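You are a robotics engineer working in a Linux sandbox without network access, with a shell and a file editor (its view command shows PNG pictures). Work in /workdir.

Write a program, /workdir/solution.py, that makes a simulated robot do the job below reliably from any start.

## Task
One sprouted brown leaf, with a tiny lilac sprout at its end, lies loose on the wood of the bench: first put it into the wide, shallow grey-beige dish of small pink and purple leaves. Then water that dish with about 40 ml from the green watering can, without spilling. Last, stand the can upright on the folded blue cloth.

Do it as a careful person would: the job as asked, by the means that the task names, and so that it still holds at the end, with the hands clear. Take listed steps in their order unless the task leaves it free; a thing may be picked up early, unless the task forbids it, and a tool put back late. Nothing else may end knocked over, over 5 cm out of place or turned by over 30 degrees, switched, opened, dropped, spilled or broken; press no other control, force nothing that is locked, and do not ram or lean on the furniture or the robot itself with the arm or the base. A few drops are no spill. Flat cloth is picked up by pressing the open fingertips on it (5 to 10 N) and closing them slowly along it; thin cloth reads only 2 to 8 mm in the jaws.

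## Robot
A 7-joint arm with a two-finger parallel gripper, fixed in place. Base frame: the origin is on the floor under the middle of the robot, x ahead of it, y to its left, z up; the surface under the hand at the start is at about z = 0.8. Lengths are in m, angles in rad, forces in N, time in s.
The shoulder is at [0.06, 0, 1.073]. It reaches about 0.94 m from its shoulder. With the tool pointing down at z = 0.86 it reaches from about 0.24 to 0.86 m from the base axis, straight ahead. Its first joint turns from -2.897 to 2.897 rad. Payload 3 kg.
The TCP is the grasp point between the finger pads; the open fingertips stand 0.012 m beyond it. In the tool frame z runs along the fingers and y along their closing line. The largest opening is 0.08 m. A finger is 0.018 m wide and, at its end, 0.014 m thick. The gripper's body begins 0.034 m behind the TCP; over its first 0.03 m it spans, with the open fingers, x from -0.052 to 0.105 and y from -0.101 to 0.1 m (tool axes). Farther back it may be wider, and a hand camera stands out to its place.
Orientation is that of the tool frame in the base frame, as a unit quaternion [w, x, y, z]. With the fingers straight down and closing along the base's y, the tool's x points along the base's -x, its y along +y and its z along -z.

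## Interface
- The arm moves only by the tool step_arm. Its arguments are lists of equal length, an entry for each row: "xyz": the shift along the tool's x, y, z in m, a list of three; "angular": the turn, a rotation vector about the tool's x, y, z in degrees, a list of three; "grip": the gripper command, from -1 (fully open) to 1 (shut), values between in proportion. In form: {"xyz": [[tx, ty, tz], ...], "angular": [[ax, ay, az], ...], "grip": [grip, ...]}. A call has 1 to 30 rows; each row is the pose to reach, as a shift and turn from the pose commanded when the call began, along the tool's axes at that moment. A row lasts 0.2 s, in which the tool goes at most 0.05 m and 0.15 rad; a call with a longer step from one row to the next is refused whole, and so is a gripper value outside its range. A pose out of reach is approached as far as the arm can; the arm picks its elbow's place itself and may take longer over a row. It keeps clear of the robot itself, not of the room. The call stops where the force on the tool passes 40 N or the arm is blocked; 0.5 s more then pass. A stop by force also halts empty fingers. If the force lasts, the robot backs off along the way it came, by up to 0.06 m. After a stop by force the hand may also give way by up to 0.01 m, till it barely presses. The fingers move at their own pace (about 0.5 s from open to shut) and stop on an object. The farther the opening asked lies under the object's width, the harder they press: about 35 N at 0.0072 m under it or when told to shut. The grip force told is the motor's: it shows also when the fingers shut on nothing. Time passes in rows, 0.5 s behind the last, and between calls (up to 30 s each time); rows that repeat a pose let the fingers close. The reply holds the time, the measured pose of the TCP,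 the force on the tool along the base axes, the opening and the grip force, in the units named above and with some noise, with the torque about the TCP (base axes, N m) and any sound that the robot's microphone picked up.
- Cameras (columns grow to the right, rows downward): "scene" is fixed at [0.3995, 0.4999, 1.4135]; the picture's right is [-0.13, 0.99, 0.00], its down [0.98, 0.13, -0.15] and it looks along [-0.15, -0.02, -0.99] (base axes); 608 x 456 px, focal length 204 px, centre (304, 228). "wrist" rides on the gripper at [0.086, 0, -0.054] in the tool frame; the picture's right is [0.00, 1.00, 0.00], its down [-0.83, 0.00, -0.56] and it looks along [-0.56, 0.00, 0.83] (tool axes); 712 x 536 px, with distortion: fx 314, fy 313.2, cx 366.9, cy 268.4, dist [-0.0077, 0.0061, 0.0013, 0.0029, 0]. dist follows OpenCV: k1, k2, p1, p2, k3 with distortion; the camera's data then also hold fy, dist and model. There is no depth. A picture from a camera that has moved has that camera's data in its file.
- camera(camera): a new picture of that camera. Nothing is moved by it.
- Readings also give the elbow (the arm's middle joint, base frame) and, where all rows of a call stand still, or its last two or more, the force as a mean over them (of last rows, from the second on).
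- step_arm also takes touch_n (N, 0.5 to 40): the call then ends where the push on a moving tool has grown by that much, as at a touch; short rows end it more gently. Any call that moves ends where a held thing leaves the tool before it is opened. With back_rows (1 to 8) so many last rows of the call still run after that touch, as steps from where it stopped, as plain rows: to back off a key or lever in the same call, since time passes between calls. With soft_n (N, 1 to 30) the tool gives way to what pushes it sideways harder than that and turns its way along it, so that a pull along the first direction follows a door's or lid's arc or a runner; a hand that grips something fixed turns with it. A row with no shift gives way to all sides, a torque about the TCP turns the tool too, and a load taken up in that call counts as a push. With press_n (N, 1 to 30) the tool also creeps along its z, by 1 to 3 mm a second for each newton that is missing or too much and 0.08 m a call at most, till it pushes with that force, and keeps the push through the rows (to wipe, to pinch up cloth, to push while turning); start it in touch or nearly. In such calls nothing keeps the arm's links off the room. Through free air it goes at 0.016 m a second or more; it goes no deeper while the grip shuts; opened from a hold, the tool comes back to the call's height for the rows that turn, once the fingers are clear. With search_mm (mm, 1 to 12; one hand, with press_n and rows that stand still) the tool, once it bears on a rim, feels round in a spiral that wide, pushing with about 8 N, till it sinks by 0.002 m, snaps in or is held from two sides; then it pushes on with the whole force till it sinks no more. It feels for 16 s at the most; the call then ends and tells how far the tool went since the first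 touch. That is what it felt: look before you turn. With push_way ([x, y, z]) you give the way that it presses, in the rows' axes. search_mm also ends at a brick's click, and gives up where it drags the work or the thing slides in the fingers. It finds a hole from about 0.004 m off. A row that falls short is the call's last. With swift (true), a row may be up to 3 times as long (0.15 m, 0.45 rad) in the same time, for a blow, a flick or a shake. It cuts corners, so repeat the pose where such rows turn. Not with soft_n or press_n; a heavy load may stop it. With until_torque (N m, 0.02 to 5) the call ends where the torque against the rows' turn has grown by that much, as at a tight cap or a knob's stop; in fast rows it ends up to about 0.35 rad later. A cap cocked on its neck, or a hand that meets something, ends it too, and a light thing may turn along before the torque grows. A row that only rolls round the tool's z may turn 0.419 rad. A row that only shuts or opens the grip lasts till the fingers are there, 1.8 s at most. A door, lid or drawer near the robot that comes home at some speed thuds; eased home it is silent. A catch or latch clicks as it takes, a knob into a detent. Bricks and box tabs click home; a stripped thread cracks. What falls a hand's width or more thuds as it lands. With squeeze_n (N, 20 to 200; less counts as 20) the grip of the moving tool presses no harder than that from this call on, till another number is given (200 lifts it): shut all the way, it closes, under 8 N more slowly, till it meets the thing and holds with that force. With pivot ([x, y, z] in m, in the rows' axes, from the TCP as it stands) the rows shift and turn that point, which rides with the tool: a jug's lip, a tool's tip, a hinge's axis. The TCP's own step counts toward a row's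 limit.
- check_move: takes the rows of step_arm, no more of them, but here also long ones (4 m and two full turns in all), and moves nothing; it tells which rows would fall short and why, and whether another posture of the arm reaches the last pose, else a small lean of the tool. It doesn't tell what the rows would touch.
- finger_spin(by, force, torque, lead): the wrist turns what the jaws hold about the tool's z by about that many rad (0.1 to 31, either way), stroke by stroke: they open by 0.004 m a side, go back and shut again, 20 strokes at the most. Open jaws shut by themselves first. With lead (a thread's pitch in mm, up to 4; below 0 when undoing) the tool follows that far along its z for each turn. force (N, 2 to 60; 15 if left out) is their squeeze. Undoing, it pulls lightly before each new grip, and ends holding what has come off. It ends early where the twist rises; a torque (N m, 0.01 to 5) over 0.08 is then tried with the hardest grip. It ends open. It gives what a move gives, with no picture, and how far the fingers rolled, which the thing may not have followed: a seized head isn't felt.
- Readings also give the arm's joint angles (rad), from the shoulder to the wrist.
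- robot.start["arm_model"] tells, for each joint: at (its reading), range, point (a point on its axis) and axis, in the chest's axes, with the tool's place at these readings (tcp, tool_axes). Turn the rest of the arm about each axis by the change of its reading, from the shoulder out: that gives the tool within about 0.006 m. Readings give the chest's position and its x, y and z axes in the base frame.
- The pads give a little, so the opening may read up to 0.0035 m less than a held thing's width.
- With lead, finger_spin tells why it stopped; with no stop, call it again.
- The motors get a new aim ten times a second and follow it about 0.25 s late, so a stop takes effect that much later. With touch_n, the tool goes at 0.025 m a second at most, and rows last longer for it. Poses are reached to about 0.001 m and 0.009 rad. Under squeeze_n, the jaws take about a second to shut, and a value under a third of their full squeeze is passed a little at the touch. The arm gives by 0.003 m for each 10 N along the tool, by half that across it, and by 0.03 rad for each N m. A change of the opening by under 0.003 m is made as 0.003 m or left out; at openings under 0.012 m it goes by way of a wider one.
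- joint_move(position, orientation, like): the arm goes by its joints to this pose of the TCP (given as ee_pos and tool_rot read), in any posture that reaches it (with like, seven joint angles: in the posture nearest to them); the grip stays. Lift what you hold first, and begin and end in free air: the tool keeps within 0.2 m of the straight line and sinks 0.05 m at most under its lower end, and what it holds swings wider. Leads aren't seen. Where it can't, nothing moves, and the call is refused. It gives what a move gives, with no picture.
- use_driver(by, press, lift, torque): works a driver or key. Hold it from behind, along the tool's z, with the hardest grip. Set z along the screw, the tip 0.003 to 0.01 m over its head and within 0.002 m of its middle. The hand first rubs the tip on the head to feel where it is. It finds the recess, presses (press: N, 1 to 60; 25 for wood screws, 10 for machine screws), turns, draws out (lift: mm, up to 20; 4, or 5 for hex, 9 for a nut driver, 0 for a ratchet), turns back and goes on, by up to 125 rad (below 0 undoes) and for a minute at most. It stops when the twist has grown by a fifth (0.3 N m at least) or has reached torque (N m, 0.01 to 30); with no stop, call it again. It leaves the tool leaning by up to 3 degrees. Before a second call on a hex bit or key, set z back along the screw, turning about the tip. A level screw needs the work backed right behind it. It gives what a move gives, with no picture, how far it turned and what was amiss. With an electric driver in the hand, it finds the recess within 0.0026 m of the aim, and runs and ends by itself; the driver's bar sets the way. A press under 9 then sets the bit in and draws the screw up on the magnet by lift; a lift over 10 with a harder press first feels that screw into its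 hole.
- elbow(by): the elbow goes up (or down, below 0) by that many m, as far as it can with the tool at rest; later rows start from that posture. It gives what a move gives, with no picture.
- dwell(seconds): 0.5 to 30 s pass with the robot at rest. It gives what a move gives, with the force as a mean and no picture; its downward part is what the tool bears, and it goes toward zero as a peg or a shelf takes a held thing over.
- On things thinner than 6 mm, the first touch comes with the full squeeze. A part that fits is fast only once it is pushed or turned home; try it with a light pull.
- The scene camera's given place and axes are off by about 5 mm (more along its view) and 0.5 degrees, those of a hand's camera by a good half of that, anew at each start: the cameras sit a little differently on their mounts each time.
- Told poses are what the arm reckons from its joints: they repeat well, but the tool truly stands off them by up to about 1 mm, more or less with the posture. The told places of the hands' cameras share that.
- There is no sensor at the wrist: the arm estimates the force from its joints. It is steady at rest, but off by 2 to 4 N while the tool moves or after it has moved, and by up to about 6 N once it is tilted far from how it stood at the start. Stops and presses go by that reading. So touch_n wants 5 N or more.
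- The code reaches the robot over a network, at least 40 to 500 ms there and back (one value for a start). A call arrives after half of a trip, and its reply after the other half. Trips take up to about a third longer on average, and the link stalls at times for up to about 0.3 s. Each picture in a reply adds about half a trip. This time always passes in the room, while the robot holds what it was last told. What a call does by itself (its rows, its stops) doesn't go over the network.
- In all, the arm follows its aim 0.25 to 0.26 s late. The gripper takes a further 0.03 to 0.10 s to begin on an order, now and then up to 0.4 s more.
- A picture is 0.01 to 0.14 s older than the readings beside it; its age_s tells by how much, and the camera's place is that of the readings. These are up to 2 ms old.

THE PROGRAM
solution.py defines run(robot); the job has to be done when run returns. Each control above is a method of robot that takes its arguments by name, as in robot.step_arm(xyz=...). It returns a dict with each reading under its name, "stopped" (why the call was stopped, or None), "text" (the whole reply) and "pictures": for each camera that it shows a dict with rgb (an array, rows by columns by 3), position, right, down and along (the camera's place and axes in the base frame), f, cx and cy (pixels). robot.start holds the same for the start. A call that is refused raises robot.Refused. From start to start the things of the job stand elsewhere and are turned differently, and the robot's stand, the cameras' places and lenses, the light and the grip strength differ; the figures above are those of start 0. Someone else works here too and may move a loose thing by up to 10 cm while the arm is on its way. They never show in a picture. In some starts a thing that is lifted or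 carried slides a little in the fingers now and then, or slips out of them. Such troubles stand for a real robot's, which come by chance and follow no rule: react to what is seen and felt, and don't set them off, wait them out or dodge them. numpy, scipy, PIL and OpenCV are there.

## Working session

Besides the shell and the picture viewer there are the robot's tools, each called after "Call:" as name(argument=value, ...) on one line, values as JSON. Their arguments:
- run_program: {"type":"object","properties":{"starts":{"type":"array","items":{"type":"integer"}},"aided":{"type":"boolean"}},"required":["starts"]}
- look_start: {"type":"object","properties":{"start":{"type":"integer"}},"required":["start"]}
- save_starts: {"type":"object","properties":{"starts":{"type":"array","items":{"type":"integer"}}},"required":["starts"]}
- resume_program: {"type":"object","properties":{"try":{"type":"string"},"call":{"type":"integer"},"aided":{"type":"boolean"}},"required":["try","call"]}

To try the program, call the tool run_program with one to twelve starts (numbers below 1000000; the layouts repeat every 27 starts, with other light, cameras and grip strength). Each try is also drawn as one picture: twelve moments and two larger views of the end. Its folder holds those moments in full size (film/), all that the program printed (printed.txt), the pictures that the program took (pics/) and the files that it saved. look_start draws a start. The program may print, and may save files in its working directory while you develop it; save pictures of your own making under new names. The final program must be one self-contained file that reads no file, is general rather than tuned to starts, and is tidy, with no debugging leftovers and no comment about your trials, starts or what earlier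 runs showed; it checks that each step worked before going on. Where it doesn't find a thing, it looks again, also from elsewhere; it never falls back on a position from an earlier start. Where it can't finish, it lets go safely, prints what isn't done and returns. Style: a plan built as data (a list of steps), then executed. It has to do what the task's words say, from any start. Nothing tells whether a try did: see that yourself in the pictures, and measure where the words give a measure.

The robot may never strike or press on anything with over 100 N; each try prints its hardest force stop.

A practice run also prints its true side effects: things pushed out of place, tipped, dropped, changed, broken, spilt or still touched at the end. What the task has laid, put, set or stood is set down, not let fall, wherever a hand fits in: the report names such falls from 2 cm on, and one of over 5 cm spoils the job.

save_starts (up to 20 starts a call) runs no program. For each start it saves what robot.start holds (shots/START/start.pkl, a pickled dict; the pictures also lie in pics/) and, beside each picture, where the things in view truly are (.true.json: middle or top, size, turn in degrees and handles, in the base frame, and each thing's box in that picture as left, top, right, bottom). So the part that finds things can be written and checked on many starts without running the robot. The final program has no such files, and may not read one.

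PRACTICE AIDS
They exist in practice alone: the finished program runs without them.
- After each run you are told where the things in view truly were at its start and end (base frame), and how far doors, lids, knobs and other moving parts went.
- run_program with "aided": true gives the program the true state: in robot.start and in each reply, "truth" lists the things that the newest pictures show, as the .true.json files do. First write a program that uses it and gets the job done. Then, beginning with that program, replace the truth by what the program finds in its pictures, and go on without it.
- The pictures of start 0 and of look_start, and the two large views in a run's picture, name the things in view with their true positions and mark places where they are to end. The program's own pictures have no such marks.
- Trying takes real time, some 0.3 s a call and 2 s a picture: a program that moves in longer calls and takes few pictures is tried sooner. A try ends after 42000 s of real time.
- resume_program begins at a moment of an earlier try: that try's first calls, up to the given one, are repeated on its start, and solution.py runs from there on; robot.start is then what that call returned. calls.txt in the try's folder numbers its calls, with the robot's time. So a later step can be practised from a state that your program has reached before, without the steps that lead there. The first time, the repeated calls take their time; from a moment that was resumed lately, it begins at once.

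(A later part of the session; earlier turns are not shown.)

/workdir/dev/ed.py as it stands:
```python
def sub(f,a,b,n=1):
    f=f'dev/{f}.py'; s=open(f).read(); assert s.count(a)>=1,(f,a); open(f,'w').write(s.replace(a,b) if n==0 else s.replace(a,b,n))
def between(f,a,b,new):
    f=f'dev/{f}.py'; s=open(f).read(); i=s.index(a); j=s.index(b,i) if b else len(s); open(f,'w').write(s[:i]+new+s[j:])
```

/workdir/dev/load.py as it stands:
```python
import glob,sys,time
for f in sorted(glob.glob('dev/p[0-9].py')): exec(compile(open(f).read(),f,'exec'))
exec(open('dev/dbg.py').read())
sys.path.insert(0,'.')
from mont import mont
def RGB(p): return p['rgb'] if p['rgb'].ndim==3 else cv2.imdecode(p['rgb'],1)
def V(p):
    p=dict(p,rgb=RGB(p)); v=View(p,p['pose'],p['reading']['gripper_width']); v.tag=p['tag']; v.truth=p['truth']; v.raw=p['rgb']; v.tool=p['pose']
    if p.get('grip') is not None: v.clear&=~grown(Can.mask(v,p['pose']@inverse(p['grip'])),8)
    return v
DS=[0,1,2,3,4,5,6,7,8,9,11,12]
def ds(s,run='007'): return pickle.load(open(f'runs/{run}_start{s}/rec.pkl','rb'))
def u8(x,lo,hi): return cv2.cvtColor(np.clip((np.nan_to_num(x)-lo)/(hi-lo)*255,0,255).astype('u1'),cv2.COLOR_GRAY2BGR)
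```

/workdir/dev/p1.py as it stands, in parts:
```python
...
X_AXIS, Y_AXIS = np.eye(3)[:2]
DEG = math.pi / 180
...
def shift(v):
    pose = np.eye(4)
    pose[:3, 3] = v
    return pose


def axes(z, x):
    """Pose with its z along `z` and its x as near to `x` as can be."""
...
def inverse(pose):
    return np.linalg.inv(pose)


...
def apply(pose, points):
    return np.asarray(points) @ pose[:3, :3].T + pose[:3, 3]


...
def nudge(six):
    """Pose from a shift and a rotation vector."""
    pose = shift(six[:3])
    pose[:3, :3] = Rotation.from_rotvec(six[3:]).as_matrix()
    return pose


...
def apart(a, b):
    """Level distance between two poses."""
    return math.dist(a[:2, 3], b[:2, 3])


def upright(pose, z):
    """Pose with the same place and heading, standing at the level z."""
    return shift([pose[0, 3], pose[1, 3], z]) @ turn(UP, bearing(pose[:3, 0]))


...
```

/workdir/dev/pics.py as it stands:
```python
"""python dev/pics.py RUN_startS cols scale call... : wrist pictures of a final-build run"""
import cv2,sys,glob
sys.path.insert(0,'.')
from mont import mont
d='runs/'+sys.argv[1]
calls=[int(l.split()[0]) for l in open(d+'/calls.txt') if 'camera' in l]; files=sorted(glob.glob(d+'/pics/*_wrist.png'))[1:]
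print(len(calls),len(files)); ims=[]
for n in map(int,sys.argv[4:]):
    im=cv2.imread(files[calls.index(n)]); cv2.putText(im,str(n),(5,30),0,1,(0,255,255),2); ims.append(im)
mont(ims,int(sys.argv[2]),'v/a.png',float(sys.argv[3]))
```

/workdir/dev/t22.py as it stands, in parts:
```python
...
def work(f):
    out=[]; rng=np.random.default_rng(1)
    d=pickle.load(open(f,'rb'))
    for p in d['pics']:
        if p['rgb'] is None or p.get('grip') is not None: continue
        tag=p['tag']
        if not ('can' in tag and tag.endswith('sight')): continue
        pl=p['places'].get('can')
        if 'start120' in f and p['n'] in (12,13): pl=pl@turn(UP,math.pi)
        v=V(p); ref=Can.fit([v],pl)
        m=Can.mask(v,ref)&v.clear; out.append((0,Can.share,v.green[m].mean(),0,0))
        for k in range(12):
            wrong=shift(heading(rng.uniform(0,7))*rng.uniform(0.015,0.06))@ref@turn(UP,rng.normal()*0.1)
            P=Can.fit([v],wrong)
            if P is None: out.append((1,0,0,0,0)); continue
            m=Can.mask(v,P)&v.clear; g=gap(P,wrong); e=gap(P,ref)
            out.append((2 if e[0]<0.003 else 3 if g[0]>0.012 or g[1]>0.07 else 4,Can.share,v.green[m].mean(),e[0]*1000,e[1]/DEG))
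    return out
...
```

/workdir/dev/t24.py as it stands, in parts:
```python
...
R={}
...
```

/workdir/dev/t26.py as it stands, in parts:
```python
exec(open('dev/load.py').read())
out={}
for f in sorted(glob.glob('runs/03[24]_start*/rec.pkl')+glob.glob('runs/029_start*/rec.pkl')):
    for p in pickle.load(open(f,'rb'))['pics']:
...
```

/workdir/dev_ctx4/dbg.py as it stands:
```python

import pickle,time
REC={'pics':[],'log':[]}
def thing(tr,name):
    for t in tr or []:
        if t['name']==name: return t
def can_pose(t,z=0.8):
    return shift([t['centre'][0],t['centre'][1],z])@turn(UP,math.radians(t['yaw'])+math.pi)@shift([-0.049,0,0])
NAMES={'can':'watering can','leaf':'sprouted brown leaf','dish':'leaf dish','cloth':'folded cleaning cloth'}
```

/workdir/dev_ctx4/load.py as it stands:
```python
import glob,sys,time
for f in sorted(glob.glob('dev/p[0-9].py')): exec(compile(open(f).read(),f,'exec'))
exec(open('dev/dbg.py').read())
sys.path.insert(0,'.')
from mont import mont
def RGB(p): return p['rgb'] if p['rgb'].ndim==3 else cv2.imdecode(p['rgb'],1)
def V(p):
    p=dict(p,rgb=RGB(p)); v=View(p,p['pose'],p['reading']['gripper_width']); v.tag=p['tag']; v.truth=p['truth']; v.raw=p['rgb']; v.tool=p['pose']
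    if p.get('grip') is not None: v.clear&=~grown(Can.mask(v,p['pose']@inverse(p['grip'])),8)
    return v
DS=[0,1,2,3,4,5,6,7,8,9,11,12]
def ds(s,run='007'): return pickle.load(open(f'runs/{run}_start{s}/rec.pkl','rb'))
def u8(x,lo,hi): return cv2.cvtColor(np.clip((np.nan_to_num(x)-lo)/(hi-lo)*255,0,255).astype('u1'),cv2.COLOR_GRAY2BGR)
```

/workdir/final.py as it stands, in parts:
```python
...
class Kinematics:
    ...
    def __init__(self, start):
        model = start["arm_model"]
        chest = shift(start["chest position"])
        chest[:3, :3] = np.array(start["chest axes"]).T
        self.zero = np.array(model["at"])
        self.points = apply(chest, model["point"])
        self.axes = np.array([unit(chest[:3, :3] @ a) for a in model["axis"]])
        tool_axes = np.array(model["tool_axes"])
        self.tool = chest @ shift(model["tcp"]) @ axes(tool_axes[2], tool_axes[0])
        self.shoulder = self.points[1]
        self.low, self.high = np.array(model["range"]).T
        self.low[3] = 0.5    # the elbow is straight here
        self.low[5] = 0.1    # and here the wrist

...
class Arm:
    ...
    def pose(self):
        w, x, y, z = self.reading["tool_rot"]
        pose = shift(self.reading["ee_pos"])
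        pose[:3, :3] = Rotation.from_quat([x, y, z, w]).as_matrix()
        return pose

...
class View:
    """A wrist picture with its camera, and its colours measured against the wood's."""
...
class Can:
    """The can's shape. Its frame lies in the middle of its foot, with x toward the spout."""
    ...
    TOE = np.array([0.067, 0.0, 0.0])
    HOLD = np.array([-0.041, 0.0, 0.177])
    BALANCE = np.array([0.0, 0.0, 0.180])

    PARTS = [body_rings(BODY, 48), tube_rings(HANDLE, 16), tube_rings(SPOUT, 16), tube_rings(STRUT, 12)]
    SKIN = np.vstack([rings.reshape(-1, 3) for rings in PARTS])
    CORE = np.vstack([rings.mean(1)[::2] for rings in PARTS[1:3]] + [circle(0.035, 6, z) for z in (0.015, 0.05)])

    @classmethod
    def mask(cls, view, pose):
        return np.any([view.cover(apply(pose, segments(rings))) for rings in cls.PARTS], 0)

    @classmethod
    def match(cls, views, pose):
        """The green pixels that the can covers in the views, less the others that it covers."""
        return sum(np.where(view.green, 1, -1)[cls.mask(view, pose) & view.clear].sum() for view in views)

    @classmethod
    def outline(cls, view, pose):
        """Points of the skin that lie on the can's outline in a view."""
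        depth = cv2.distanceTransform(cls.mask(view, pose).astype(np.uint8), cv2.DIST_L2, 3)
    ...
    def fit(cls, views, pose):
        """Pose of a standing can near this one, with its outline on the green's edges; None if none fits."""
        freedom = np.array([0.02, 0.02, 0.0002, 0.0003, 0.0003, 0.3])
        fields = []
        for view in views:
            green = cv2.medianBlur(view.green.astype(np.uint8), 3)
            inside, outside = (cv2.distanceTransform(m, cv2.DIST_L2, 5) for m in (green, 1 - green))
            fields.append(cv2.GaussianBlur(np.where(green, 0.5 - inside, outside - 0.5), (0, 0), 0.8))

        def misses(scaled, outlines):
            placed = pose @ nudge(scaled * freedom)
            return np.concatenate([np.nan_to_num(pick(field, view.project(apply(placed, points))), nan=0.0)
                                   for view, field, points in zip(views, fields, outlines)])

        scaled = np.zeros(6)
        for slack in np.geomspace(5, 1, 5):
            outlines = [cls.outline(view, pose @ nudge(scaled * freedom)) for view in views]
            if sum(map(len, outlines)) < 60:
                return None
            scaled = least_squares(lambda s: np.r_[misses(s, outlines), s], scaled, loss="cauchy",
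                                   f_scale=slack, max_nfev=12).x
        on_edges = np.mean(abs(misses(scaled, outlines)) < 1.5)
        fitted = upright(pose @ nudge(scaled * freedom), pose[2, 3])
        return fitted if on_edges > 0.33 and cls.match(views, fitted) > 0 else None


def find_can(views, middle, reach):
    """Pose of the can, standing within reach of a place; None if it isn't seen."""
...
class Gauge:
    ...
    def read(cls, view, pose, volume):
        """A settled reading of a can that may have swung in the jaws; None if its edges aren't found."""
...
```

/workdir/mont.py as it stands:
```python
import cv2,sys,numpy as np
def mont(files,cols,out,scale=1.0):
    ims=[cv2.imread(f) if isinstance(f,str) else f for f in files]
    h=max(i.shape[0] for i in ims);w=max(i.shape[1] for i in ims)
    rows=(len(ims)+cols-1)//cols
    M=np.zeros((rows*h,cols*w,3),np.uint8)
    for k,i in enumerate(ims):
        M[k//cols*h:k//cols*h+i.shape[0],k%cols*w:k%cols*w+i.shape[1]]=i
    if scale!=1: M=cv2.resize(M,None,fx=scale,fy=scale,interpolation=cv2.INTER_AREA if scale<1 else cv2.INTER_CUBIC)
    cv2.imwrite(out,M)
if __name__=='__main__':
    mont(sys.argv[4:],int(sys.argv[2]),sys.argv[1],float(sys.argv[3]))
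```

View /workdir/v/a.png

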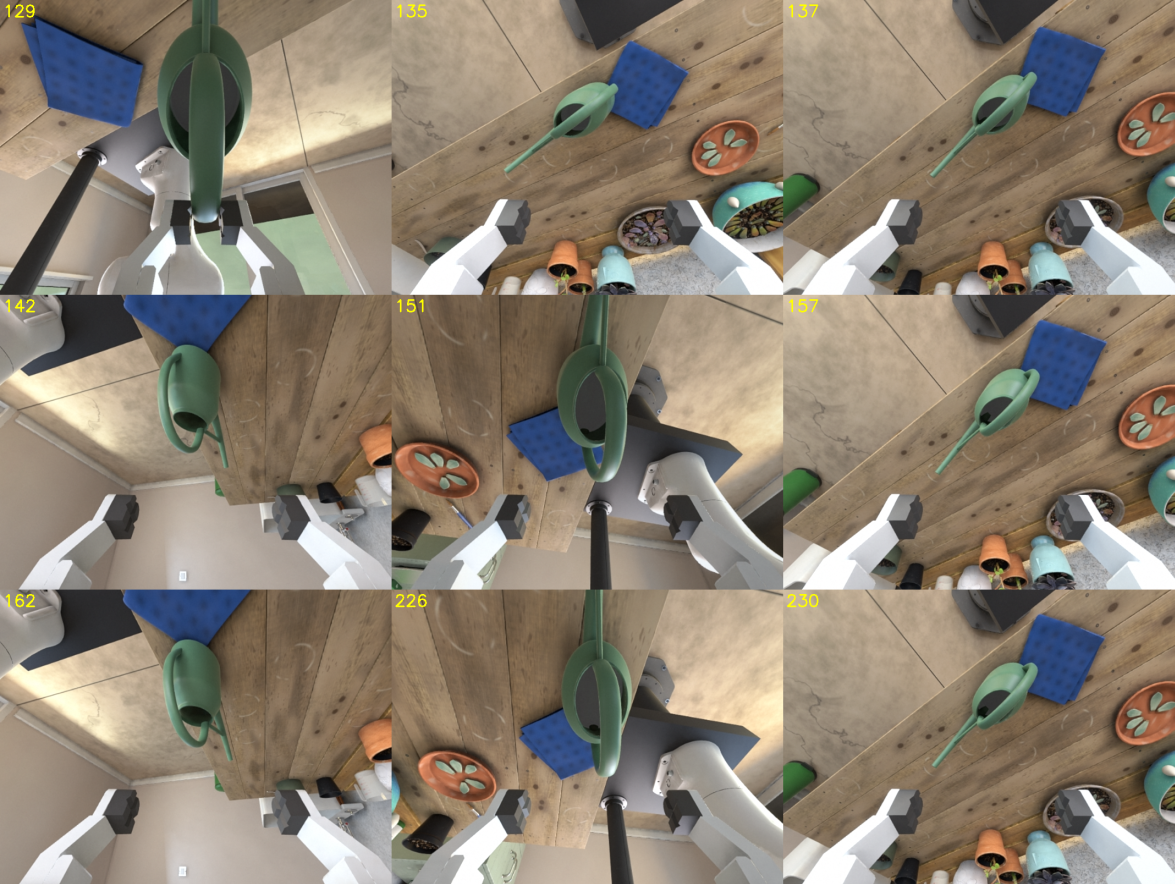

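```bash
cd /workdir; python - <<'EOF'
exec(open('dev/ed.py').read())
between('p4','''    @classmethod
    def fit(cls''','        fields = []','''    @classmethod
    def fit(cls, views, pose, leaning=False):
        """Pose of the can near this one, with its outline on the green's edges; None if none fits."""
        freedom = np.array([0.02, 0.02, 0.01, 0.08, 0.08, 0.3]) * [1, 1, leaning, leaning, leaning, 1]
''')
sub('p4','''        fitted = upright(pose @ nudge(scaled * freedom), pose[2, 3])
''','''        fitted = pose @ nudge(scaled * freedom)
''')
EOF
cat > dev/t27.py <<'EOF'
exec(open('dev/load.py').read())
import json
np.set_printoptions(precision=1,suppress=True)
from multiprocessing import Pool
def desc(v,P):
    F=Can.fit([v],P,True)
    if F is None: return [99]*6
    return [math.acos(min(F[2,2],1))/DEG,1000*(F[2,3]-P[2,3]),*(1000*(apply(F,Can.HOLD)-apply(P,Can.HOLD)))[[2]],1000*apart(F@shift(Can.HOLD),P@shift(Can.HOLD)),Can.match([v],F)/Can.match([v],P),1000*(apply(F,Can.SKIN)[:,2].min()-P[2,3])]
def work(f):
    out=[]
    for p in pickle.load(open(f,'rb'))['pics']:
        tag=p['tag']
        if p['rgb'] is None or p.get('grip') is not None or not ('can' in tag and tag.endswith(('look_at','sight'))): continue
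        pl=p['places'].get('can')
        if pl is None or 'start120' in f: continue
        v=V(p); P=Can.fit([v],pl)
        if P is not None: out.append([tag.endswith('sight')+2*('check' in tag)]+desc(v,P))
    return out
if len(sys.argv)<2:
  with Pool(2) as P: R=np.array(sum(P.map(work,sorted(glob.glob('runs/029_start*/rec.pkl')+glob.glob('runs/032_start*/rec.pkl'))),[]))
  for c,n in enumerate(['look','sight','cloth']):
    r=R[R[:,0]==c,1:]; print(n,len(r),*[f'{k} {np.percentile(r[:,i]*(100 if k=="match" else 1),[0,50,90,100])}' for i,k in enumerate(['tilt','dz','hold dz','hold dxy','match','low'])])
d='runs/036_start24316'
calls=[int(l.split()[0]) for l in open(d+'/calls.txt') if 'camera' in l]; files=sorted(glob.glob(d+'/pics/*_wrist.png'))[1:]
st=json.load(open(d+'/pics/000_wrist.json')); rel=inverse(shift([0.1728,0,0])) 
def FV(n):
    f=files[calls.index(n)]; j=json.load(open(f[:-3]+'json')); j['rgb']=cv2.imread(f)[...,::-1]
    cam=shift(j['position'])@axes(j['along'],np.array(j['right']))
    return View(j,cam@inverse(shift([0.086,0,-0.054])@axes([-0.56,0,0.83],Y_AXIS)),0.08)
for n in (135,137,142,144,147,149,151,157,162,164,224,226,230):
    v=FV(n); P=find_can([v],np.array([0.3,0.33,0.8]),0.16)
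    if P is None: print(n,None); continue
    F=Can.fit([v],P,True); print(n,'upright hold',apply(P,Can.HOLD)*1000,'free',F is not None and apply(F,Can.HOLD)*1000,F is not None and F[2,:2]/DEG,np.array(desc(v,P))[[0,4,5]]*[1,100,1])
EOF
OMP_NUM_THREADS=1 python dev/t27.py
```

```text
look 40 tilt [0.  0.7 1.  1.2] dz [-14.4  -4.6  -0.5   2.6] hold dz [-13.9  -4.5  -0.    3.1] hold dxy [0.5 2.4 3.9 7.6] match [100.  103.4 107.5 114.5] low [-15.3  -5.1  -1.4   1.9]
sight 38 tilt [0.2 7.9 8.8 9.5] dz [-9.6 -0.1  6.3  9.2] hold dz [-8.1  3.4 10.4 13.3] hold dxy [ 0.1 14.6 17.4 18.6] match [ 99.6 103.  107.3 109.9] low [-13.8  -6.5  -1.2   4.2]
cloth 23 tilt [0.1 0.6 1.1 1.2] dz [-13.6  -4.2  -0.3   0.8] hold dz [-13.   -3.6   0.2   1.1] hold dxy [0.3 1.7 2.5 5.9] match [100.4 103.9 110.7 114. ] low [-14.7  -4.6  -1.2   0.1]
135 upright hold [205.9 302.7 977. ] free [229.  285.5 989.2] [-10.5   9.1] [ 14.  128.4  -4.1]
137 upright hold [205.4 302.  977. ] free [230.  284.4 987.8] [-10.7  10.2] [ 15.  161.7  -5.7]
142 upright hold [204.3 303.7 977. ] free [227.5 289.2 977.8] [-7.6  6.5] [ 10.  110.9 -12.2]
144 upright hold [204.9 302.9 977. ] free [229.6 284.5 987.7] [-10.5  10.2] [ 14.8 158.2  -5.6]
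147 None
149 upright hold [207.2 289.6 977. ] free [217.1 289.2 971.2] [-4.8  1.1] [  4.9 100.  -14.2]
151 upright hold [208.4 288.6 977. ] free [217.1 288.9 974.8] [-4.5  0.6] [  4.5  95.3 -10.2]
157 None
162 upright hold [216.1 302.  977. ] free [239.3 298.3 988.9] [-13.8   5.1] [ 14.8 121.2  -8.6]
164 None
224 upright hold [205.5 304.7 977. ] free [232.5 299.9 990.7] [-12.7   5.1] [ 13.8 122.2  -5.7]
226 upright hold [208.4 295.7 977. ] free [251.1 300.6 995.8] [-20.7   4.7] [ 21.8 120.   -7.9]
230 None
```

```bash
cd /workdir && ls && ls dev && wc -l dev/p*.py solution.py && cat fin.py && cat dev/ed.py && cat mk.sh
```

```text
dev
dev_ctx4
dev_ctx6
fin.py
final.py
mk.sh
mont.py
pics
runs
shots
solution.py
start0
tab.py
v
base.py
cal.py
dbg.py
e1.py
e10.py
e11.py
e12.py
e2.py
e3.py
e4.py
e5.py
e6.py
e7.py
e8.py
e8a.py
e9.py
ed.py
g.sh
geo.py
held.py
lay.py
leafviews.pkl
load.py
meas.pkl
mv.py
o11.py
o8.py
o9.py
old_dbg.py
old_water.py
ov.py
p1.py
p2.py
p3.py
p4.py
p5.py
p6.py
p7.py
par.npy
pics.py
reach.py
reach2.py
show.py
show2.py
sum.py
t1.py
t10.py
t11.py
t12.py
t13.py
t14.py
t15.py
t16.py
t2.py
t20.py
t21.py
t22.py
t23.py
t24.py
t25.py
t26.py
t27.py
t3.py
t4.py
t5.py
t6.py
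t9.py
trace.py
x_carry.py
x_fault.py
   124 dev/p1.py
   143 dev/p2.py
   112 dev/p3.py
   212 dev/p4.py
   118 dev/p5.py
   146 dev/p6.py
   598 dev/p7.py
    10 dev/pics.py
  1451 solution.py
  2914 total
import glob,re,ast
parts=[]
for f in sorted(glob.glob('dev/p[0-9].py')):
    parts.append(''.join(l for l in open(f) if not re.match(r'\s*(self|find_dish)\.last = ',l)).strip('\n'))
src='\n\n\n'.join(parts)+'\n'
open('solution.py','w').write(src); open('final.py','w').write(src)
tree=ast.parse(src)
names=set()
for n in ast.walk(tree):
    if isinstance(n,(ast.FunctionDef,ast.ClassDef)): names.add(n.name)
    if isinstance(n,(ast.Import,ast.ImportFrom)): names|={a.asname or a.name for a in n.names}
    if isinstance(n,ast.Name) and isinstance(n.ctx,ast.Store): names.add(n.id)
    if isinstance(n,ast.Attribute) and isinstance(n.ctx,ast.Store): names.add(n.attr)
print(len(src.split('\n')),'lines; used once:',[n for n in names if len(re.findall(r'\b'+n+r'\b',src))<2],'long:',[i+1 for i,l in enumerate(src.split('\n')) if len(l)>120],'dev:',re.findall(r'\.last\b|truth|open\(|pickle',src))
def sub(f,a,b,n=1):
    f=f'dev/{f}.py'; s=open(f).read(); assert s.count(a)>=1,(f,a); open(f,'w').write(s.replace(a,b) if n==0 else s.replace(a,b,n))
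def between(f,a,b,new):
    f=f'dev/{f}.py'; s=open(f).read(); i=s.index(a); j=s.index(b,i) if b else len(s); open(f,'w').write(s[:i]+new+s[j:])
#!/bin/bash
cat dev/p[0-9].py dev/dbg.py "$@" > solution.py
```

```bash
cd /workdir && cat dev/p1.py dev/p2.py
```

```text
"""Puts the sprouted leaf into the dish, waters the dish with 40 ml and stands the can on the cloth.

Everything is found with the wrist camera, by colour and shape, and seen again just before it is handled.
The can is held so that this camera looks into it: the dose is read from the water's level.
PLAN, at the end, lists the steps. Each is checked, and tried again if it didn't work.
Poses are 4 x 4 matrices, in the base frame unless said otherwise.
"""
import math
from collections import Counter
from dataclasses import dataclass
from itertools import product
from operator import methodcaller
from typing import Callable

import cv2
import numpy as np
from scipy.interpolate import make_interp_spline
from scipy.ndimage import convolve, distance_transform_edt, map_coordinates
from scipy.optimize import brentq, least_squares
from scipy.spatial import Delaunay
from scipy.spatial.transform import Rotation

BENCH = 0.8
UP = np.array([0.0, 0.0, 1.0])
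X_AXIS, Y_AXIS = np.eye(3)[:2]
DEG = math.pi / 180


class Trouble(Exception):
    """A step didn't work."""


# --------------------------------------------------------------------- geometry

def unit(v):
    return np.asarray(v, float) / np.linalg.norm(v)


def wrap(angle):
    return (angle + math.pi) % (2 * math.pi) - math.pi


def heading(angle):
    return np.array([math.cos(angle), math.sin(angle), 0.0])


def bearing(v):
    return math.atan2(v[1], v[0])


def turn(axis, angle):
    """Pose that turns about an axis through the origin."""
    pose = np.eye(4)
    pose[:3, :3] = Rotation.from_rotvec(unit(axis) * angle).as_matrix()
    return pose


def shift(v):
    pose = np.eye(4)
    pose[:3, 3] = v
    return pose


def axes(z, x):
    """Pose with its z along `z` and its x as near to `x` as can be."""
    z = unit(z)
    x = unit(x - z * np.dot(x, z))
    pose = np.eye(4)
    pose[:3, :3] = np.column_stack([x, np.cross(z, x), z])
    return pose


def inverse(pose):
    return np.linalg.inv(pose)


def about(point, pose):
    """The same turn, made about a point."""
    return shift(point) @ pose @ shift(-np.asarray(point))


def apply(pose, points):
    return np.asarray(points) @ pose[:3, :3].T + pose[:3, 3]


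def rotvec(pose):
    return Rotation.from_matrix(pose[..., :3, :3]).as_rotvec()


def nudge(six):
    """Pose from a shift and a rotation vector."""
    pose = shift(six[:3])
    pose[:3, :3] = Rotation.from_rotvec(six[3:]).as_matrix()
    return pose


def gap(a, b):
    """Distance and angle between two poses."""
    step = inverse(a) @ b
    return np.linalg.norm(step[:3, 3]), np.linalg.norm(rotvec(step))


def blend(a, b, s):
    step = inverse(a) @ b
    return a @ nudge(np.r_[step[:3, 3], rotvec(step)] * s)


def apart(a, b):
    """Level distance between two poses."""
    return math.dist(a[:2, 3], b[:2, 3])


def upright(pose, z):
    """Pose with the same place and heading, standing at the level z."""
    return shift([pose[0, 3], pose[1, 3], z]) @ turn(UP, bearing(pose[:3, 0]))


def tilt_of(pose):
    """How far the pose's x dips under the level."""
    return math.asin(-pose[2, 0])


DOWN = axes(-UP, -X_AXIS)


# ---------------------------------------------------------------------- the arm

class Kinematics:
    """Forward and inverse kinematics, for many postures at once."""

    def __init__(self, start):
        model = start["arm_model"]
        chest = shift(start["chest position"])
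        chest[:3, :3] = np.array(start["chest axes"]).T
        self.zero = np.array(model["at"])
        self.points = apply(chest, model["point"])
        self.axes = np.array([unit(chest[:3, :3] @ a) for a in model["axis"]])
        tool_axes = np.array(model["tool_axes"])
        self.tool = chest @ shift(model["tcp"]) @ axes(tool_axes[2], tool_axes[0])
        self.shoulder = self.points[1]
        self.low, self.high = np.array(model["range"]).T
        self.low[3] = 0.5    # the elbow is straight here
        self.low[5] = 0.1    # and here the wrist

    def forward(self, q):
        """Tool poses, and the point and axis of each joint, for postures q (n x 7)."""
        chain = np.tile(np.eye(4), (len(q), 1, 1))
        points, directions = [], []
        for j, (point, axis) in enumerate(zip(self.points, self.axes)):
            points.append(chain[:, :3, :3] @ point + chain[:, :3, 3])
            directions.append(chain[:, :3, :3] @ axis)
            joint = np.tile(np.eye(4), (len(q), 1, 1))
            joint[:, :3, :3] = Rotation.from_rotvec(np.outer(q[:, j] - self.zero[j], axis)).as_matrix()
            joint[:, :3, 3] = point - joint[:, :3, :3] @ point
            chain = chain @ joint
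        return chain @ self.tool, np.stack(points, 1), np.stack(directions, 1)

    def postures(self, poses):
        """Elbow-up postures for these tool poses, with the last joint wound the better way."""
        out = poses[:, :3, 3] - self.shoulder
        q = np.tile([0.0, 0.3, 0.0, 1.8, 0.0, 1.05, 0.0], (2, len(poses), 1))
        q[..., 0] = np.arctan2(out[:, 1], out[:, 0])
        middle = (self.low[6] + self.high[6]) / 2
        roll = wrap(q[0, :, 0] - np.arctan2(-poses[:, 0, 1], poses[:, 1, 1]) - middle)
        q[..., 6] = middle + np.array([roll, roll - 2 * math.pi * np.sign(roll)])
        (first, margin), (second, other) = (self.solve(poses, np.clip(g, self.low, self.high), 20) for g in q)
        return np.where((other > margin + 0.05)[:, None], second, first)

    def solve(self, poses, q, rounds):
        """Postures near q for the poses, and their margins to the joints' ends (below 0: no reach)."""
        for k in range(rounds + 1):
            tool, points, directions = self.forward(q)
            error = np.hstack([poses[:, :3, 3] - tool[:, :3, 3],
                               0.3 * rotvec(poses[:, :3, :3] @ tool[:, :3, :3].transpose(0, 2, 1))])
            if k == rounds:
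                break
            swing = np.cross(directions, tool[:, None, :3, 3] - points)
            jac = np.concatenate([swing, 0.3 * directions], 2).transpose(0, 2, 1)
            pull = np.zeros_like(q)
            pull[:, 2] = -0.5 * q[:, 2] * (k < rounds - 3)
            rest = error[..., None] - jac @ pull[..., None]
            gram = jac @ jac.transpose(0, 2, 1) + 1e-4 * np.eye(6)
            step = pull + (jac.transpose(0, 2, 1) @ np.linalg.solve(gram, rest))[..., 0]
            step /= np.maximum(1, np.abs(step).max(1, keepdims=True) / 0.4)
            q = np.clip(q + step, self.low, self.high)
        miss = np.linalg.norm(error, axis=1)
        margin = np.minimum(q - self.low, self.high - q).min(1)
        return q, np.where(miss < 0.002, margin, -miss)

    def margins(self, paths, q):
        """The least margin along each of the paths (n x k poses), begun in the postures q."""
        q, least = np.broadcast_to(q, (len(paths), 7)), np.inf
        for k in range(paths.shape[1]):
            q, margin = self.solve(paths[:, k], q, 7)
            least = np.minimum(least, margin)
        return least


class Arm:
    """Moves the tool along poses given in the base frame."""

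    OPENING = 0.08

    def __init__(self, robot):
        self.robot = robot
        self.model = Kinematics(robot.start)
        self.reading = robot.start
        self.grip = 1 - 2 * min(self.width / self.OPENING, 1)

    @property
    def pose(self):
        w, x, y, z = self.reading["tool_rot"]
        pose = shift(self.reading["ee_pos"])
        pose[:3, :3] = Rotation.from_quat([x, y, z, w]).as_matrix()
        return pose

    @property
    def joints(self):
        return np.array(self.reading["joint angles"])

    @property
    def width(self):
        return self.reading["gripper_width"]

    @property
    def squeeze(self):
        return self.reading["gripper_force"]

    def send(self, poses, **options):
        """One call of step_arm. Tells whether it ran to its end."""
        steps = inverse(self.pose) @ np.array(poses)
        self.reading = self.robot.step_arm(xyz=steps[:, :3, 3].tolist(),
                                           angular=np.degrees(rotvec(steps)).tolist(),
                                           grip=[self.grip] * len(poses), **options)
        distance, angle = gap(poses[-1], self.pose)
        return not self.reading["stopped"] and distance < 0.008 and angle < 0.04

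    def follow(self, path, speed=0.2, spin=0.6, **options):
        """Goes through the poses, easing in and out. Tells whether it got to the last."""
        path = [self.pose] + list(path)
        rows = [max(d / speed, a / spin) / 0.2 + 1e-6 for d, a in map(gap, path, path[1:])]
        marks = np.r_[0, np.cumsum(rows)]
        calls = math.ceil(marks[-1] / 24)
        share = marks[-1] / calls
        count = math.ceil(share) + (4 if share > 2 else 1)
        pace = np.minimum(np.minimum(np.arange(count) + 1, count - np.arange(count)) / 4, 1)
        for call in range(calls):
            places = np.interp(share * (call + np.cumsum(pace) / pace.sum()), marks, np.arange(len(path)))
            legs = np.minimum(places.astype(int), len(path) - 2)
            if not self.send([blend(path[k], path[k + 1], s - k) for k, s in zip(legs, places)], **options):
                return False
        return True

    def jaws(self, width, rows=3, **options):
        self.grip = float(np.clip(1 - 2 * width / self.OPENING, -1, 1))
        self.send([self.pose] * rows, **options)

    def raise_elbow(self):
        if abs(self.joints[2]) > 0.5:
            self.reading = self.robot.elbow(by=0.3)

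    def rest(self, seconds):
        self.reading = self.robot.dwell(seconds=seconds)

    def view(self):
        return View(self.robot.camera(camera="wrist")["pictures"]["wrist"], self.pose, self.width)
```

```bash
cd /workdir && cat dev/p3.py dev/p4.py
```

```text
# --------------------------------------------------------------------- pictures

class View:
    """A wrist picture with its camera, and its colours measured against the wood's."""

    def __init__(self, picture, tool, opening):
        self.pose = shift(picture["position"]) @ axes(picture["along"], np.array(picture["right"]))
        self.tool = tool
        self.focal = np.array([picture["f"], picture.get("fy", picture["f"])])
        self.centre = np.array([picture["cx"], picture["cy"]])
        self.lens = np.array(picture.get("dist", np.zeros(5)), float)
        self.rgb = cv2.GaussianBlur(np.asarray(picture["rgb"], np.float32), (0, 0), 0.6)
        self.size = self.rgb.shape[:2]
        self.clear = ~self.gripper(opening)
        red, green, blue = np.log(self.rgb + 4).transpose(2, 0, 1)
        greener, bluer = green - red, blue - green
        brown = self.clear & (abs(greener + 0.17) < 0.15) & (abs(bluer + 0.22) < 0.17)
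        brown = brown if brown.sum() > 1000 else self.clear
        self.greener = greener - np.median(greener[brown])
        self.bluer = bluer - np.median(bluer[brown])
        self.lighter = green - np.median(green[brown])

    def project(self, points):
        local = apply(inverse(self.pose), points)
        depth = np.maximum(local[..., 2], 1e-3)
        x, y = np.clip(local[..., 0] / depth, -3, 3), np.clip(local[..., 1] / depth, -3, 3)
        k1, k2, p1, p2, k3 = self.lens
        r2 = x * x + y * y
        near = np.minimum(r2, 2.5)
        gain = 1 + near * (k1 + near * (k2 + near * k3))
        bent = np.stack([x * gain + 2 * p1 * x * y + p2 * (r2 + 2 * x * x),
                         y * gain + p1 * (r2 + 2 * y * y) + 2 * p2 * x * y], -1)
        return bent * self.focal + self.centre

    def rays(self, pixels):
        flat = (np.asarray(pixels, float).reshape(-1, 1, 2) - self.centre) / self.focal
        flat = cv2.undistortPoints(flat, np.eye(3), self.lens)[:, 0]
        return np.column_stack([flat, np.ones(len(flat))]) @ self.pose[:3, :3].T

    def at_height(self, pixels, z):
        """Where the pixels' rays meet the level z."""
        rays, eye = self.rays(pixels), self.pose[:3, 3]
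        return eye + rays * ((z - eye[2]) / np.minimum(rays[:, 2:], -1e-3))

    def sample(self, image, points):
        """The image at these points of the room; NaN where they aren't in view."""
        return pick(np.where(self.clear, image, np.nan), self.project(points))

    def cover(self, hulls):
        """Mask of the pixels covered by convex bodies, each given by its corners."""
        mask = np.zeros(self.size, np.uint8)
        for corners in self.project(hulls):
            cv2.fillConvexPoly(mask, cv2.convexHull(np.round(corners * 16).astype(np.int32)), 1, shift=4)
        return mask > 0

    def gripper(self, opening):
        """Mask of the robot's own fingers and hand."""
        sections = [(0.014, 0.012, -0.004, 0.017), (-0.012, 0.014, -0.004, 0.022), (-0.040, 0.018, 0.003, 0.040)]
        fingers = [[[sx * x, side * (opening / 2 + y), z] for z, x, *ys in pair for y in ys for sx in (-1, 1)]
                   for pair in zip(sections, sections[1:]) for side in (-1, 1)]
        mask = self.cover(apply(self.tool, np.array(fingers)))
        mask[int(0.92 * self.size[0]):] = True
        return mask

    @property
    def wood(self):
        """Bare wood or floor, with knots and gaps closed over."""
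        plain = (abs(self.greener) < 0.13) & (self.bluer > -0.33) & (self.bluer < 0.14) & (self.lighter > -0.8)
        return cv2.medianBlur(plain.astype(np.uint8), 9) > 0

    @property
    def green(self):
        return (self.greener > 0.26) & (self.bluer > -0.22) & (self.bluer < 0.14)

    @property
    def blue(self):
        return (self.greener > 0.3) & (self.bluer > 0.45)

    @property
    def lilac(self):
        return (self.bluer - self.greener > 0.24) & (self.bluer > 0.2) & (self.greener < 0.25) & (self.lighter > -0.6)


def pick(image, pixels):
    """Interpolated values of an image; NaN outside it."""
    flat = pixels.reshape(-1, 2)
    values = map_coordinates(image.astype(np.float32), flat.T[::-1], order=1, cval=np.nan)
    return values.reshape(pixels.shape[:-1])


def grown(mask, pixels):
    return cv2.dilate(mask.astype(np.uint8), np.ones((2 * pixels + 1,) * 2)) > 0


def mean_seen(values, axis=None, unseen=0.0):
    """Mean of the values that aren't NaN."""
    seen = np.isfinite(values).sum(axis)
    return np.where(seen > 0, np.nansum(values, axis) / np.maximum(seen, 1), unseen)


def grid(middle, reach, step):
    """Level square grid of points; the first index runs along x."""
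    ticks = np.arange(-round(reach / step), round(reach / step) + 1) * step
    x, y = np.meshgrid(ticks, ticks, indexing="ij")
    return np.asarray(middle) + np.stack([x, y, 0 * x], -1)


def circle(radius, count=24, z=0.0):
    angles = np.arange(count) * 2 * math.pi / count
    return np.column_stack([radius * np.cos(angles), radius * np.sin(angles), np.full(count, z)])


# -------------------------------------------------------------- the watering can

def body_rings(profile, count):
    """Oval rings from rows of height, half length and half width."""
    return np.array([circle(1, count) * [a, b, 0] + z * UP for z, a, b in profile])


def tube_rings(spine, count):
    """Rings of a tube in the can's middle plane, from rows of x, z, half depth and half width."""
    centres = np.column_stack([spine[:, 0], 0 * spine[:, 0], spine[:, 1]])
    across = np.cross(np.gradient(centres, axis=0), Y_AXIS)
    around = circle(1, count)
    return np.array([c + np.outer(around[:, 0] * depth, unit(n)) + np.outer(around[:, 1] * width, Y_AXIS)
                     for c, n, (depth, width) in zip(centres, across, spine[:, 2:])])


def segments(rings):
    """The convex pieces between neighbouring rings."""
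    return np.concatenate([rings[:-1], rings[1:]], 1)


def resampled(rows_mm, count, smooth=True):
    rows = np.array(rows_mm, float) / 1000
    run = np.r_[0, np.cumsum(np.linalg.norm(np.diff(rows[:, :2], axis=0), axis=1))]
    return make_interp_spline(run, rows, k=3 if smooth else 1)(np.linspace(0, run[-1], count))


class Can:
    """The can's shape. Its frame lies in the middle of its foot, with x toward the spout."""

    BODY = resampled([(0, 67, 45), (4, 68, 46), (78, 66, 44.5), (90, 62, 42), (117, 43, 29), (126, 42, 28.5)],
                     22, smooth=False)
    HANDLE = resampled([(x, z, 5, 8.3) for x, z in [
        (-68, 27), (-82, 50), (-88, 75), (-88.5, 100), (-85, 125), (-77, 145), (-66, 161), (-51, 173),
        (-33, 180), (-13, 181.5), (4, 179), (17, 171), (27, 157), (33, 140), (37, 123)]], 36)
    SPOUT = resampled([(62, 32, 15, 13), (89, 50, 12, 11), (109, 65, 10, 9.5), (129, 85, 8, 8),
                       (149, 110, 7, 7), (169, 136, 6, 6), (187, 161, 5.5, 5.5)], 22)
    STRUT = resampled([(42, 118, 4.5, 4), (139, 105, 4.5, 4)], 10, smooth=False)
    TOE = np.array([0.067, 0.0, 0.0])
    HOLD = np.array([-0.041, 0.0, 0.177])
    BALANCE = np.array([0.0, 0.0, 0.180])

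    PARTS = [body_rings(BODY, 48), tube_rings(HANDLE, 16), tube_rings(SPOUT, 16), tube_rings(STRUT, 12)]
    SKIN = np.vstack([rings.reshape(-1, 3) for rings in PARTS])
    CORE = np.vstack([rings.mean(1)[::2] for rings in PARTS[1:3]] + [circle(0.035, 6, z) for z in (0.015, 0.05)])

    @classmethod
    def mask(cls, view, pose):
        return np.any([view.cover(apply(pose, segments(rings))) for rings in cls.PARTS], 0)

    @classmethod
    def match(cls, views, pose):
        """The green pixels that the can covers in the views, less the others that it covers."""
        return sum(np.where(view.green, 1, -1)[cls.mask(view, pose) & view.clear].sum() for view in views)

    @classmethod
    def outline(cls, view, pose):
        """Points of the skin that lie on the can's outline in a view."""
        depth = cv2.distanceTransform(cls.mask(view, pose).astype(np.uint8), cv2.DIST_L2, 3)
        return cls.SKIN[view.sample(depth, apply(pose, cls.SKIN)) < 1.2]

    @classmethod
    def fit(cls, views, pose, leaning=False):
        """Pose of the can near this one, with its outline on the green's edges; None if none fits."""
        freedom = np.array([0.02, 0.02, 0.01, 0.08, 0.08, 0.3]) * [1, 1, leaning, leaning, leaning, 1]
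        fields = []
        for view in views:
            green = cv2.medianBlur(view.green.astype(np.uint8), 3)
            inside, outside = (cv2.distanceTransform(m, cv2.DIST_L2, 5) for m in (green, 1 - green))
            fields.append(cv2.GaussianBlur(np.where(green, 0.5 - inside, outside - 0.5), (0, 0), 0.8))

        def misses(scaled, outlines):
            placed = pose @ nudge(scaled * freedom)
            return np.concatenate([np.nan_to_num(pick(field, view.project(apply(placed, points))), nan=0.0)
                                   for view, field, points in zip(views, fields, outlines)])

        scaled = np.zeros(6)
        for slack in np.geomspace(5, 1, 5):
            outlines = [cls.outline(view, pose @ nudge(scaled * freedom)) for view in views]
            if sum(map(len, outlines)) < 60:
                return None
            scaled = least_squares(lambda s: np.r_[misses(s, outlines), s], scaled, loss="cauchy",
                                   f_scale=slack, max_nfev=12).x
        on_edges = np.mean(abs(misses(scaled, outlines)) < 1.5)
        fitted = pose @ nudge(scaled * freedom)
        return fitted if on_edges > 0.33 and cls.match(views, fitted) > 0 else None


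def find_can(views, middle, reach):
    """Pose of the can, standing within reach of a place; None if it isn't seen."""
    def greenness(points):
        return mean_seen(np.stack([view.sample(view.green, points) for view in views]), 0, unseen=0.3).mean(-1)

    places = grid(middle, reach, 0.015).reshape(-1, 1, 3)
    places = places[np.argsort(-greenness(places + Can.CORE[-12:]))[:150]]
    turns = np.array([turn(UP, a) for a in np.arange(0, 360, 8) * DEG])
    scores = np.array([greenness(places + apply(t, Can.CORE)) for t in turns])
    fits = []
    while scores.max() > 0.5:    # seen end on, the can looks much the same either way round
        k, n = np.unravel_index(scores.argmax(), scores.shape)
        fits.append(Can.fit(views, shift(places[n, 0]) @ turns[k]))
        scores[turns[:, :2, 0] @ turns[k, :2, 0] > 0.5] = 0
    return max((pose for pose in fits if pose is not None), key=lambda pose: Can.match(views, pose), default=None)


# ------------------------------------------------------- the dish, cloth and leaf

DISH_RADIUS = 0.13
DISH_RIM = BENCH + 0.039
DISH_LEAVES = BENCH + 0.028
DISH_SOIL = BENCH + 0.02
CLOTH_TOP = BENCH + 0.02


def find_dish(views, middle, reach):
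    """Middle of the disc of dark soil with purple leaves, at the bench's level; None if it isn't seen."""
    def shares(masks, points):
        return mean_seen(np.stack([v.sample(m, points) for v, m in zip(views, masks)]), 0).mean(-1)

    soil = [cv2.blur((v.lighter < -0.75).astype(np.float32), (5, 5)) for v in views]
    purple = [cv2.blur(v.lilac.astype(np.float32), (5, 5)) for v in views]
    disc = np.vstack([circle(r, n, DISH_SOIL) for r, n in ((0.02, 5), (0.045, 11), (0.07, 17), (0.095, 23))])
    edge, wall = circle(0.100, 40, DISH_SOIL), circle(0.114, 40, DISH_SOIL + 0.005)
    rim = circle(DISH_RADIUS - 0.005, 40, DISH_RIM)

    places = grid([middle[0], middle[1], 0], reach, 0.02).reshape(-1, 1, 3)
    scores = np.minimum(shares(soil, places + disc), 0.4) * np.minimum(shares(purple, places + disc), 0.2)
    scores *= 1 - np.minimum(2 * shares(soil, places + rim), 0.8)
    places = grid(places[scores.argmax(), 0], 0.04, 0.003).reshape(-1, 1, 3)
    steps = shares(soil, places + edge) - shares(soil, places + wall) - shares(soil, places + rim)
    best = places[steps.argmax()]
    in_view = np.isfinite([v.sample(v.lighter, best + rim) for v in views]).any(0).mean()
    find_dish.last = np.array([in_view, steps.max(), shares(soil, best + disc), shares(purple, best + disc)])
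    if in_view < 0.6 or steps.max() < 0.33 or shares(soil, best + disc) < 0.15 or shares(purple, best + disc) < 0.04:
        return None
    return shift(best[0] + BENCH * UP)


def blobs(mask):
    count, labels = cv2.connectedComponents(mask.astype(np.uint8))
    for label in range(1, count):
        yield np.argwhere(labels == label)[:, ::-1]


def find_cloth(views, middle, reach):
    """Middle of the blue cloth's top, from a view that shows its four sides; None if there is none."""
    for view in reversed(views):
        blue = cv2.morphologyEx((view.blue & view.clear).astype(np.uint8), cv2.MORPH_OPEN, np.ones((5, 5))) > 0
        for pixels in blobs(grown(blue, 20)):
            pixels = pixels[blue[pixels[:, 1], pixels[:, 0]]]
            if len(pixels) > 800:
                top = view.at_height(pixels, CLOTH_TOP - 0.005)[:, :2]
                centre, sides, _ = cv2.minAreaRect(top.astype(np.float32))
                if 0.14 < min(sides) and max(sides) < 0.21 and math.dist(centre, middle[:2]) < reach:
                    return shift([*centre, CLOTH_TOP])
    return None


def on_cloth(view, can):
    """Tells whether a standing can has blue all round its foot, and none farther out."""
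    blue = np.where(grown(Can.mask(view, can), 2), np.nan, view.blue)
    middle = [*can[:2, 3], CLOTH_TOP]
    near, far = (mean_seen(view.sample(blue, middle + circle(radius, 72))) for radius in (0.07, 0.155))
    return near > 0.5 and far < 0.03


def find_leaf(views, middle, reach, dish):
    """Pose of the leaf outside the dish: the middle of its blade, with x pointing away from its sprout."""
    blade = grid([0.025, 0, -0.003], 0.012, 0.002).reshape(-1, 3)
    blade = blade[np.linalg.norm(blade - blade.mean(0), axis=1) < 0.0121]
    angles = np.arange(0, 360, 4) * DEG
    blades = np.array([apply(turn(UP, a), blade) for a in angles])
    best, best_score = None, 0.025
    for view in views:
        in_dish = view.cover([apply(dish, circle(DISH_RADIUS + 0.003, z=DISH_RIM - BENCH))])
        pink = np.clip(cv2.GaussianBlur(view.bluer - view.greener, (0, 0), 1.0), -0.1, 0.2)
        pink, wood = np.where(grown(in_dish, 3), np.nan, [pink, view.wood])
        for pixels in blobs(view.lilac & view.clear & ~in_dish):
            sprout = view.at_height(pixels.mean(0), BENCH + 0.006)[0]
            distance = math.dist(sprout, view.pose[:3, 3])
            size = math.sqrt(len(pixels)) * distance / view.focal[0]
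            if not (0.006 < size < 0.022 and distance < 0.8 and math.dist(sprout[:2], middle[:2]) < reach):
                continue
            alone = mean_seen(view.sample(view.bluer > 0.2, sprout + circle(0.018, 48))) < 0.04
            if not alone or mean_seen(view.sample(wood, sprout + circle(0.055, 32))) < 0.5:
                continue
            tint = mean_seen(view.sample(pink, sprout + blades), 1)
            if tint.max() - np.median(tint) > best_score:
                best_score = tint.max() - np.median(tint)
                weights = np.maximum(tint - tint.max() + best_score / 2, 0)
                way = bearing([weights @ np.cos(angles), weights @ np.sin(angles)])
                best = upright(shift(sprout + 0.026 * heading(way)) @ turn(UP, way), BENCH)
    return best


def unmoved(before, after, dish):
    """Tells whether two views show the same pattern of leaves at the dish's place."""
    patch = grid([*dish[:2, 3], DISH_SOIL + 0.004], 0.1, 0.002)
    old, new = (convolve(view.sample(view.lighter, patch), np.ones((5, 5))) for view in (before, after))
    both = np.isfinite(old + new)
    return both.mean() > 0.07 and np.corrcoef(old[both], new[both])[0, 1] > 0.5


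def changed(before, after, dish, place):
    """Share of a leaf-sized disc in the dish that looks different in two views, at its highest near a place."""
    patch = grid([*place[:2, 3], DISH_LEAVES], 0.06, 0.002)
    old, new = (np.stack([view.sample(cv2.GaussianBlur(image, (0, 0), 1.5), patch)
                          for image in (view.lighter, 2 * view.greener, 2 * view.bluer)]) for view in (before, after))
    within = np.linalg.norm(patch[..., :2] - dish[:2, 3], axis=2) < DISH_RADIUS - 0.02
    differs = within & (np.linalg.norm(np.nan_to_num(new - old), axis=0) > 0.25)
    return cv2.blur(differs.astype(np.float32), (13, 13)).max()
```

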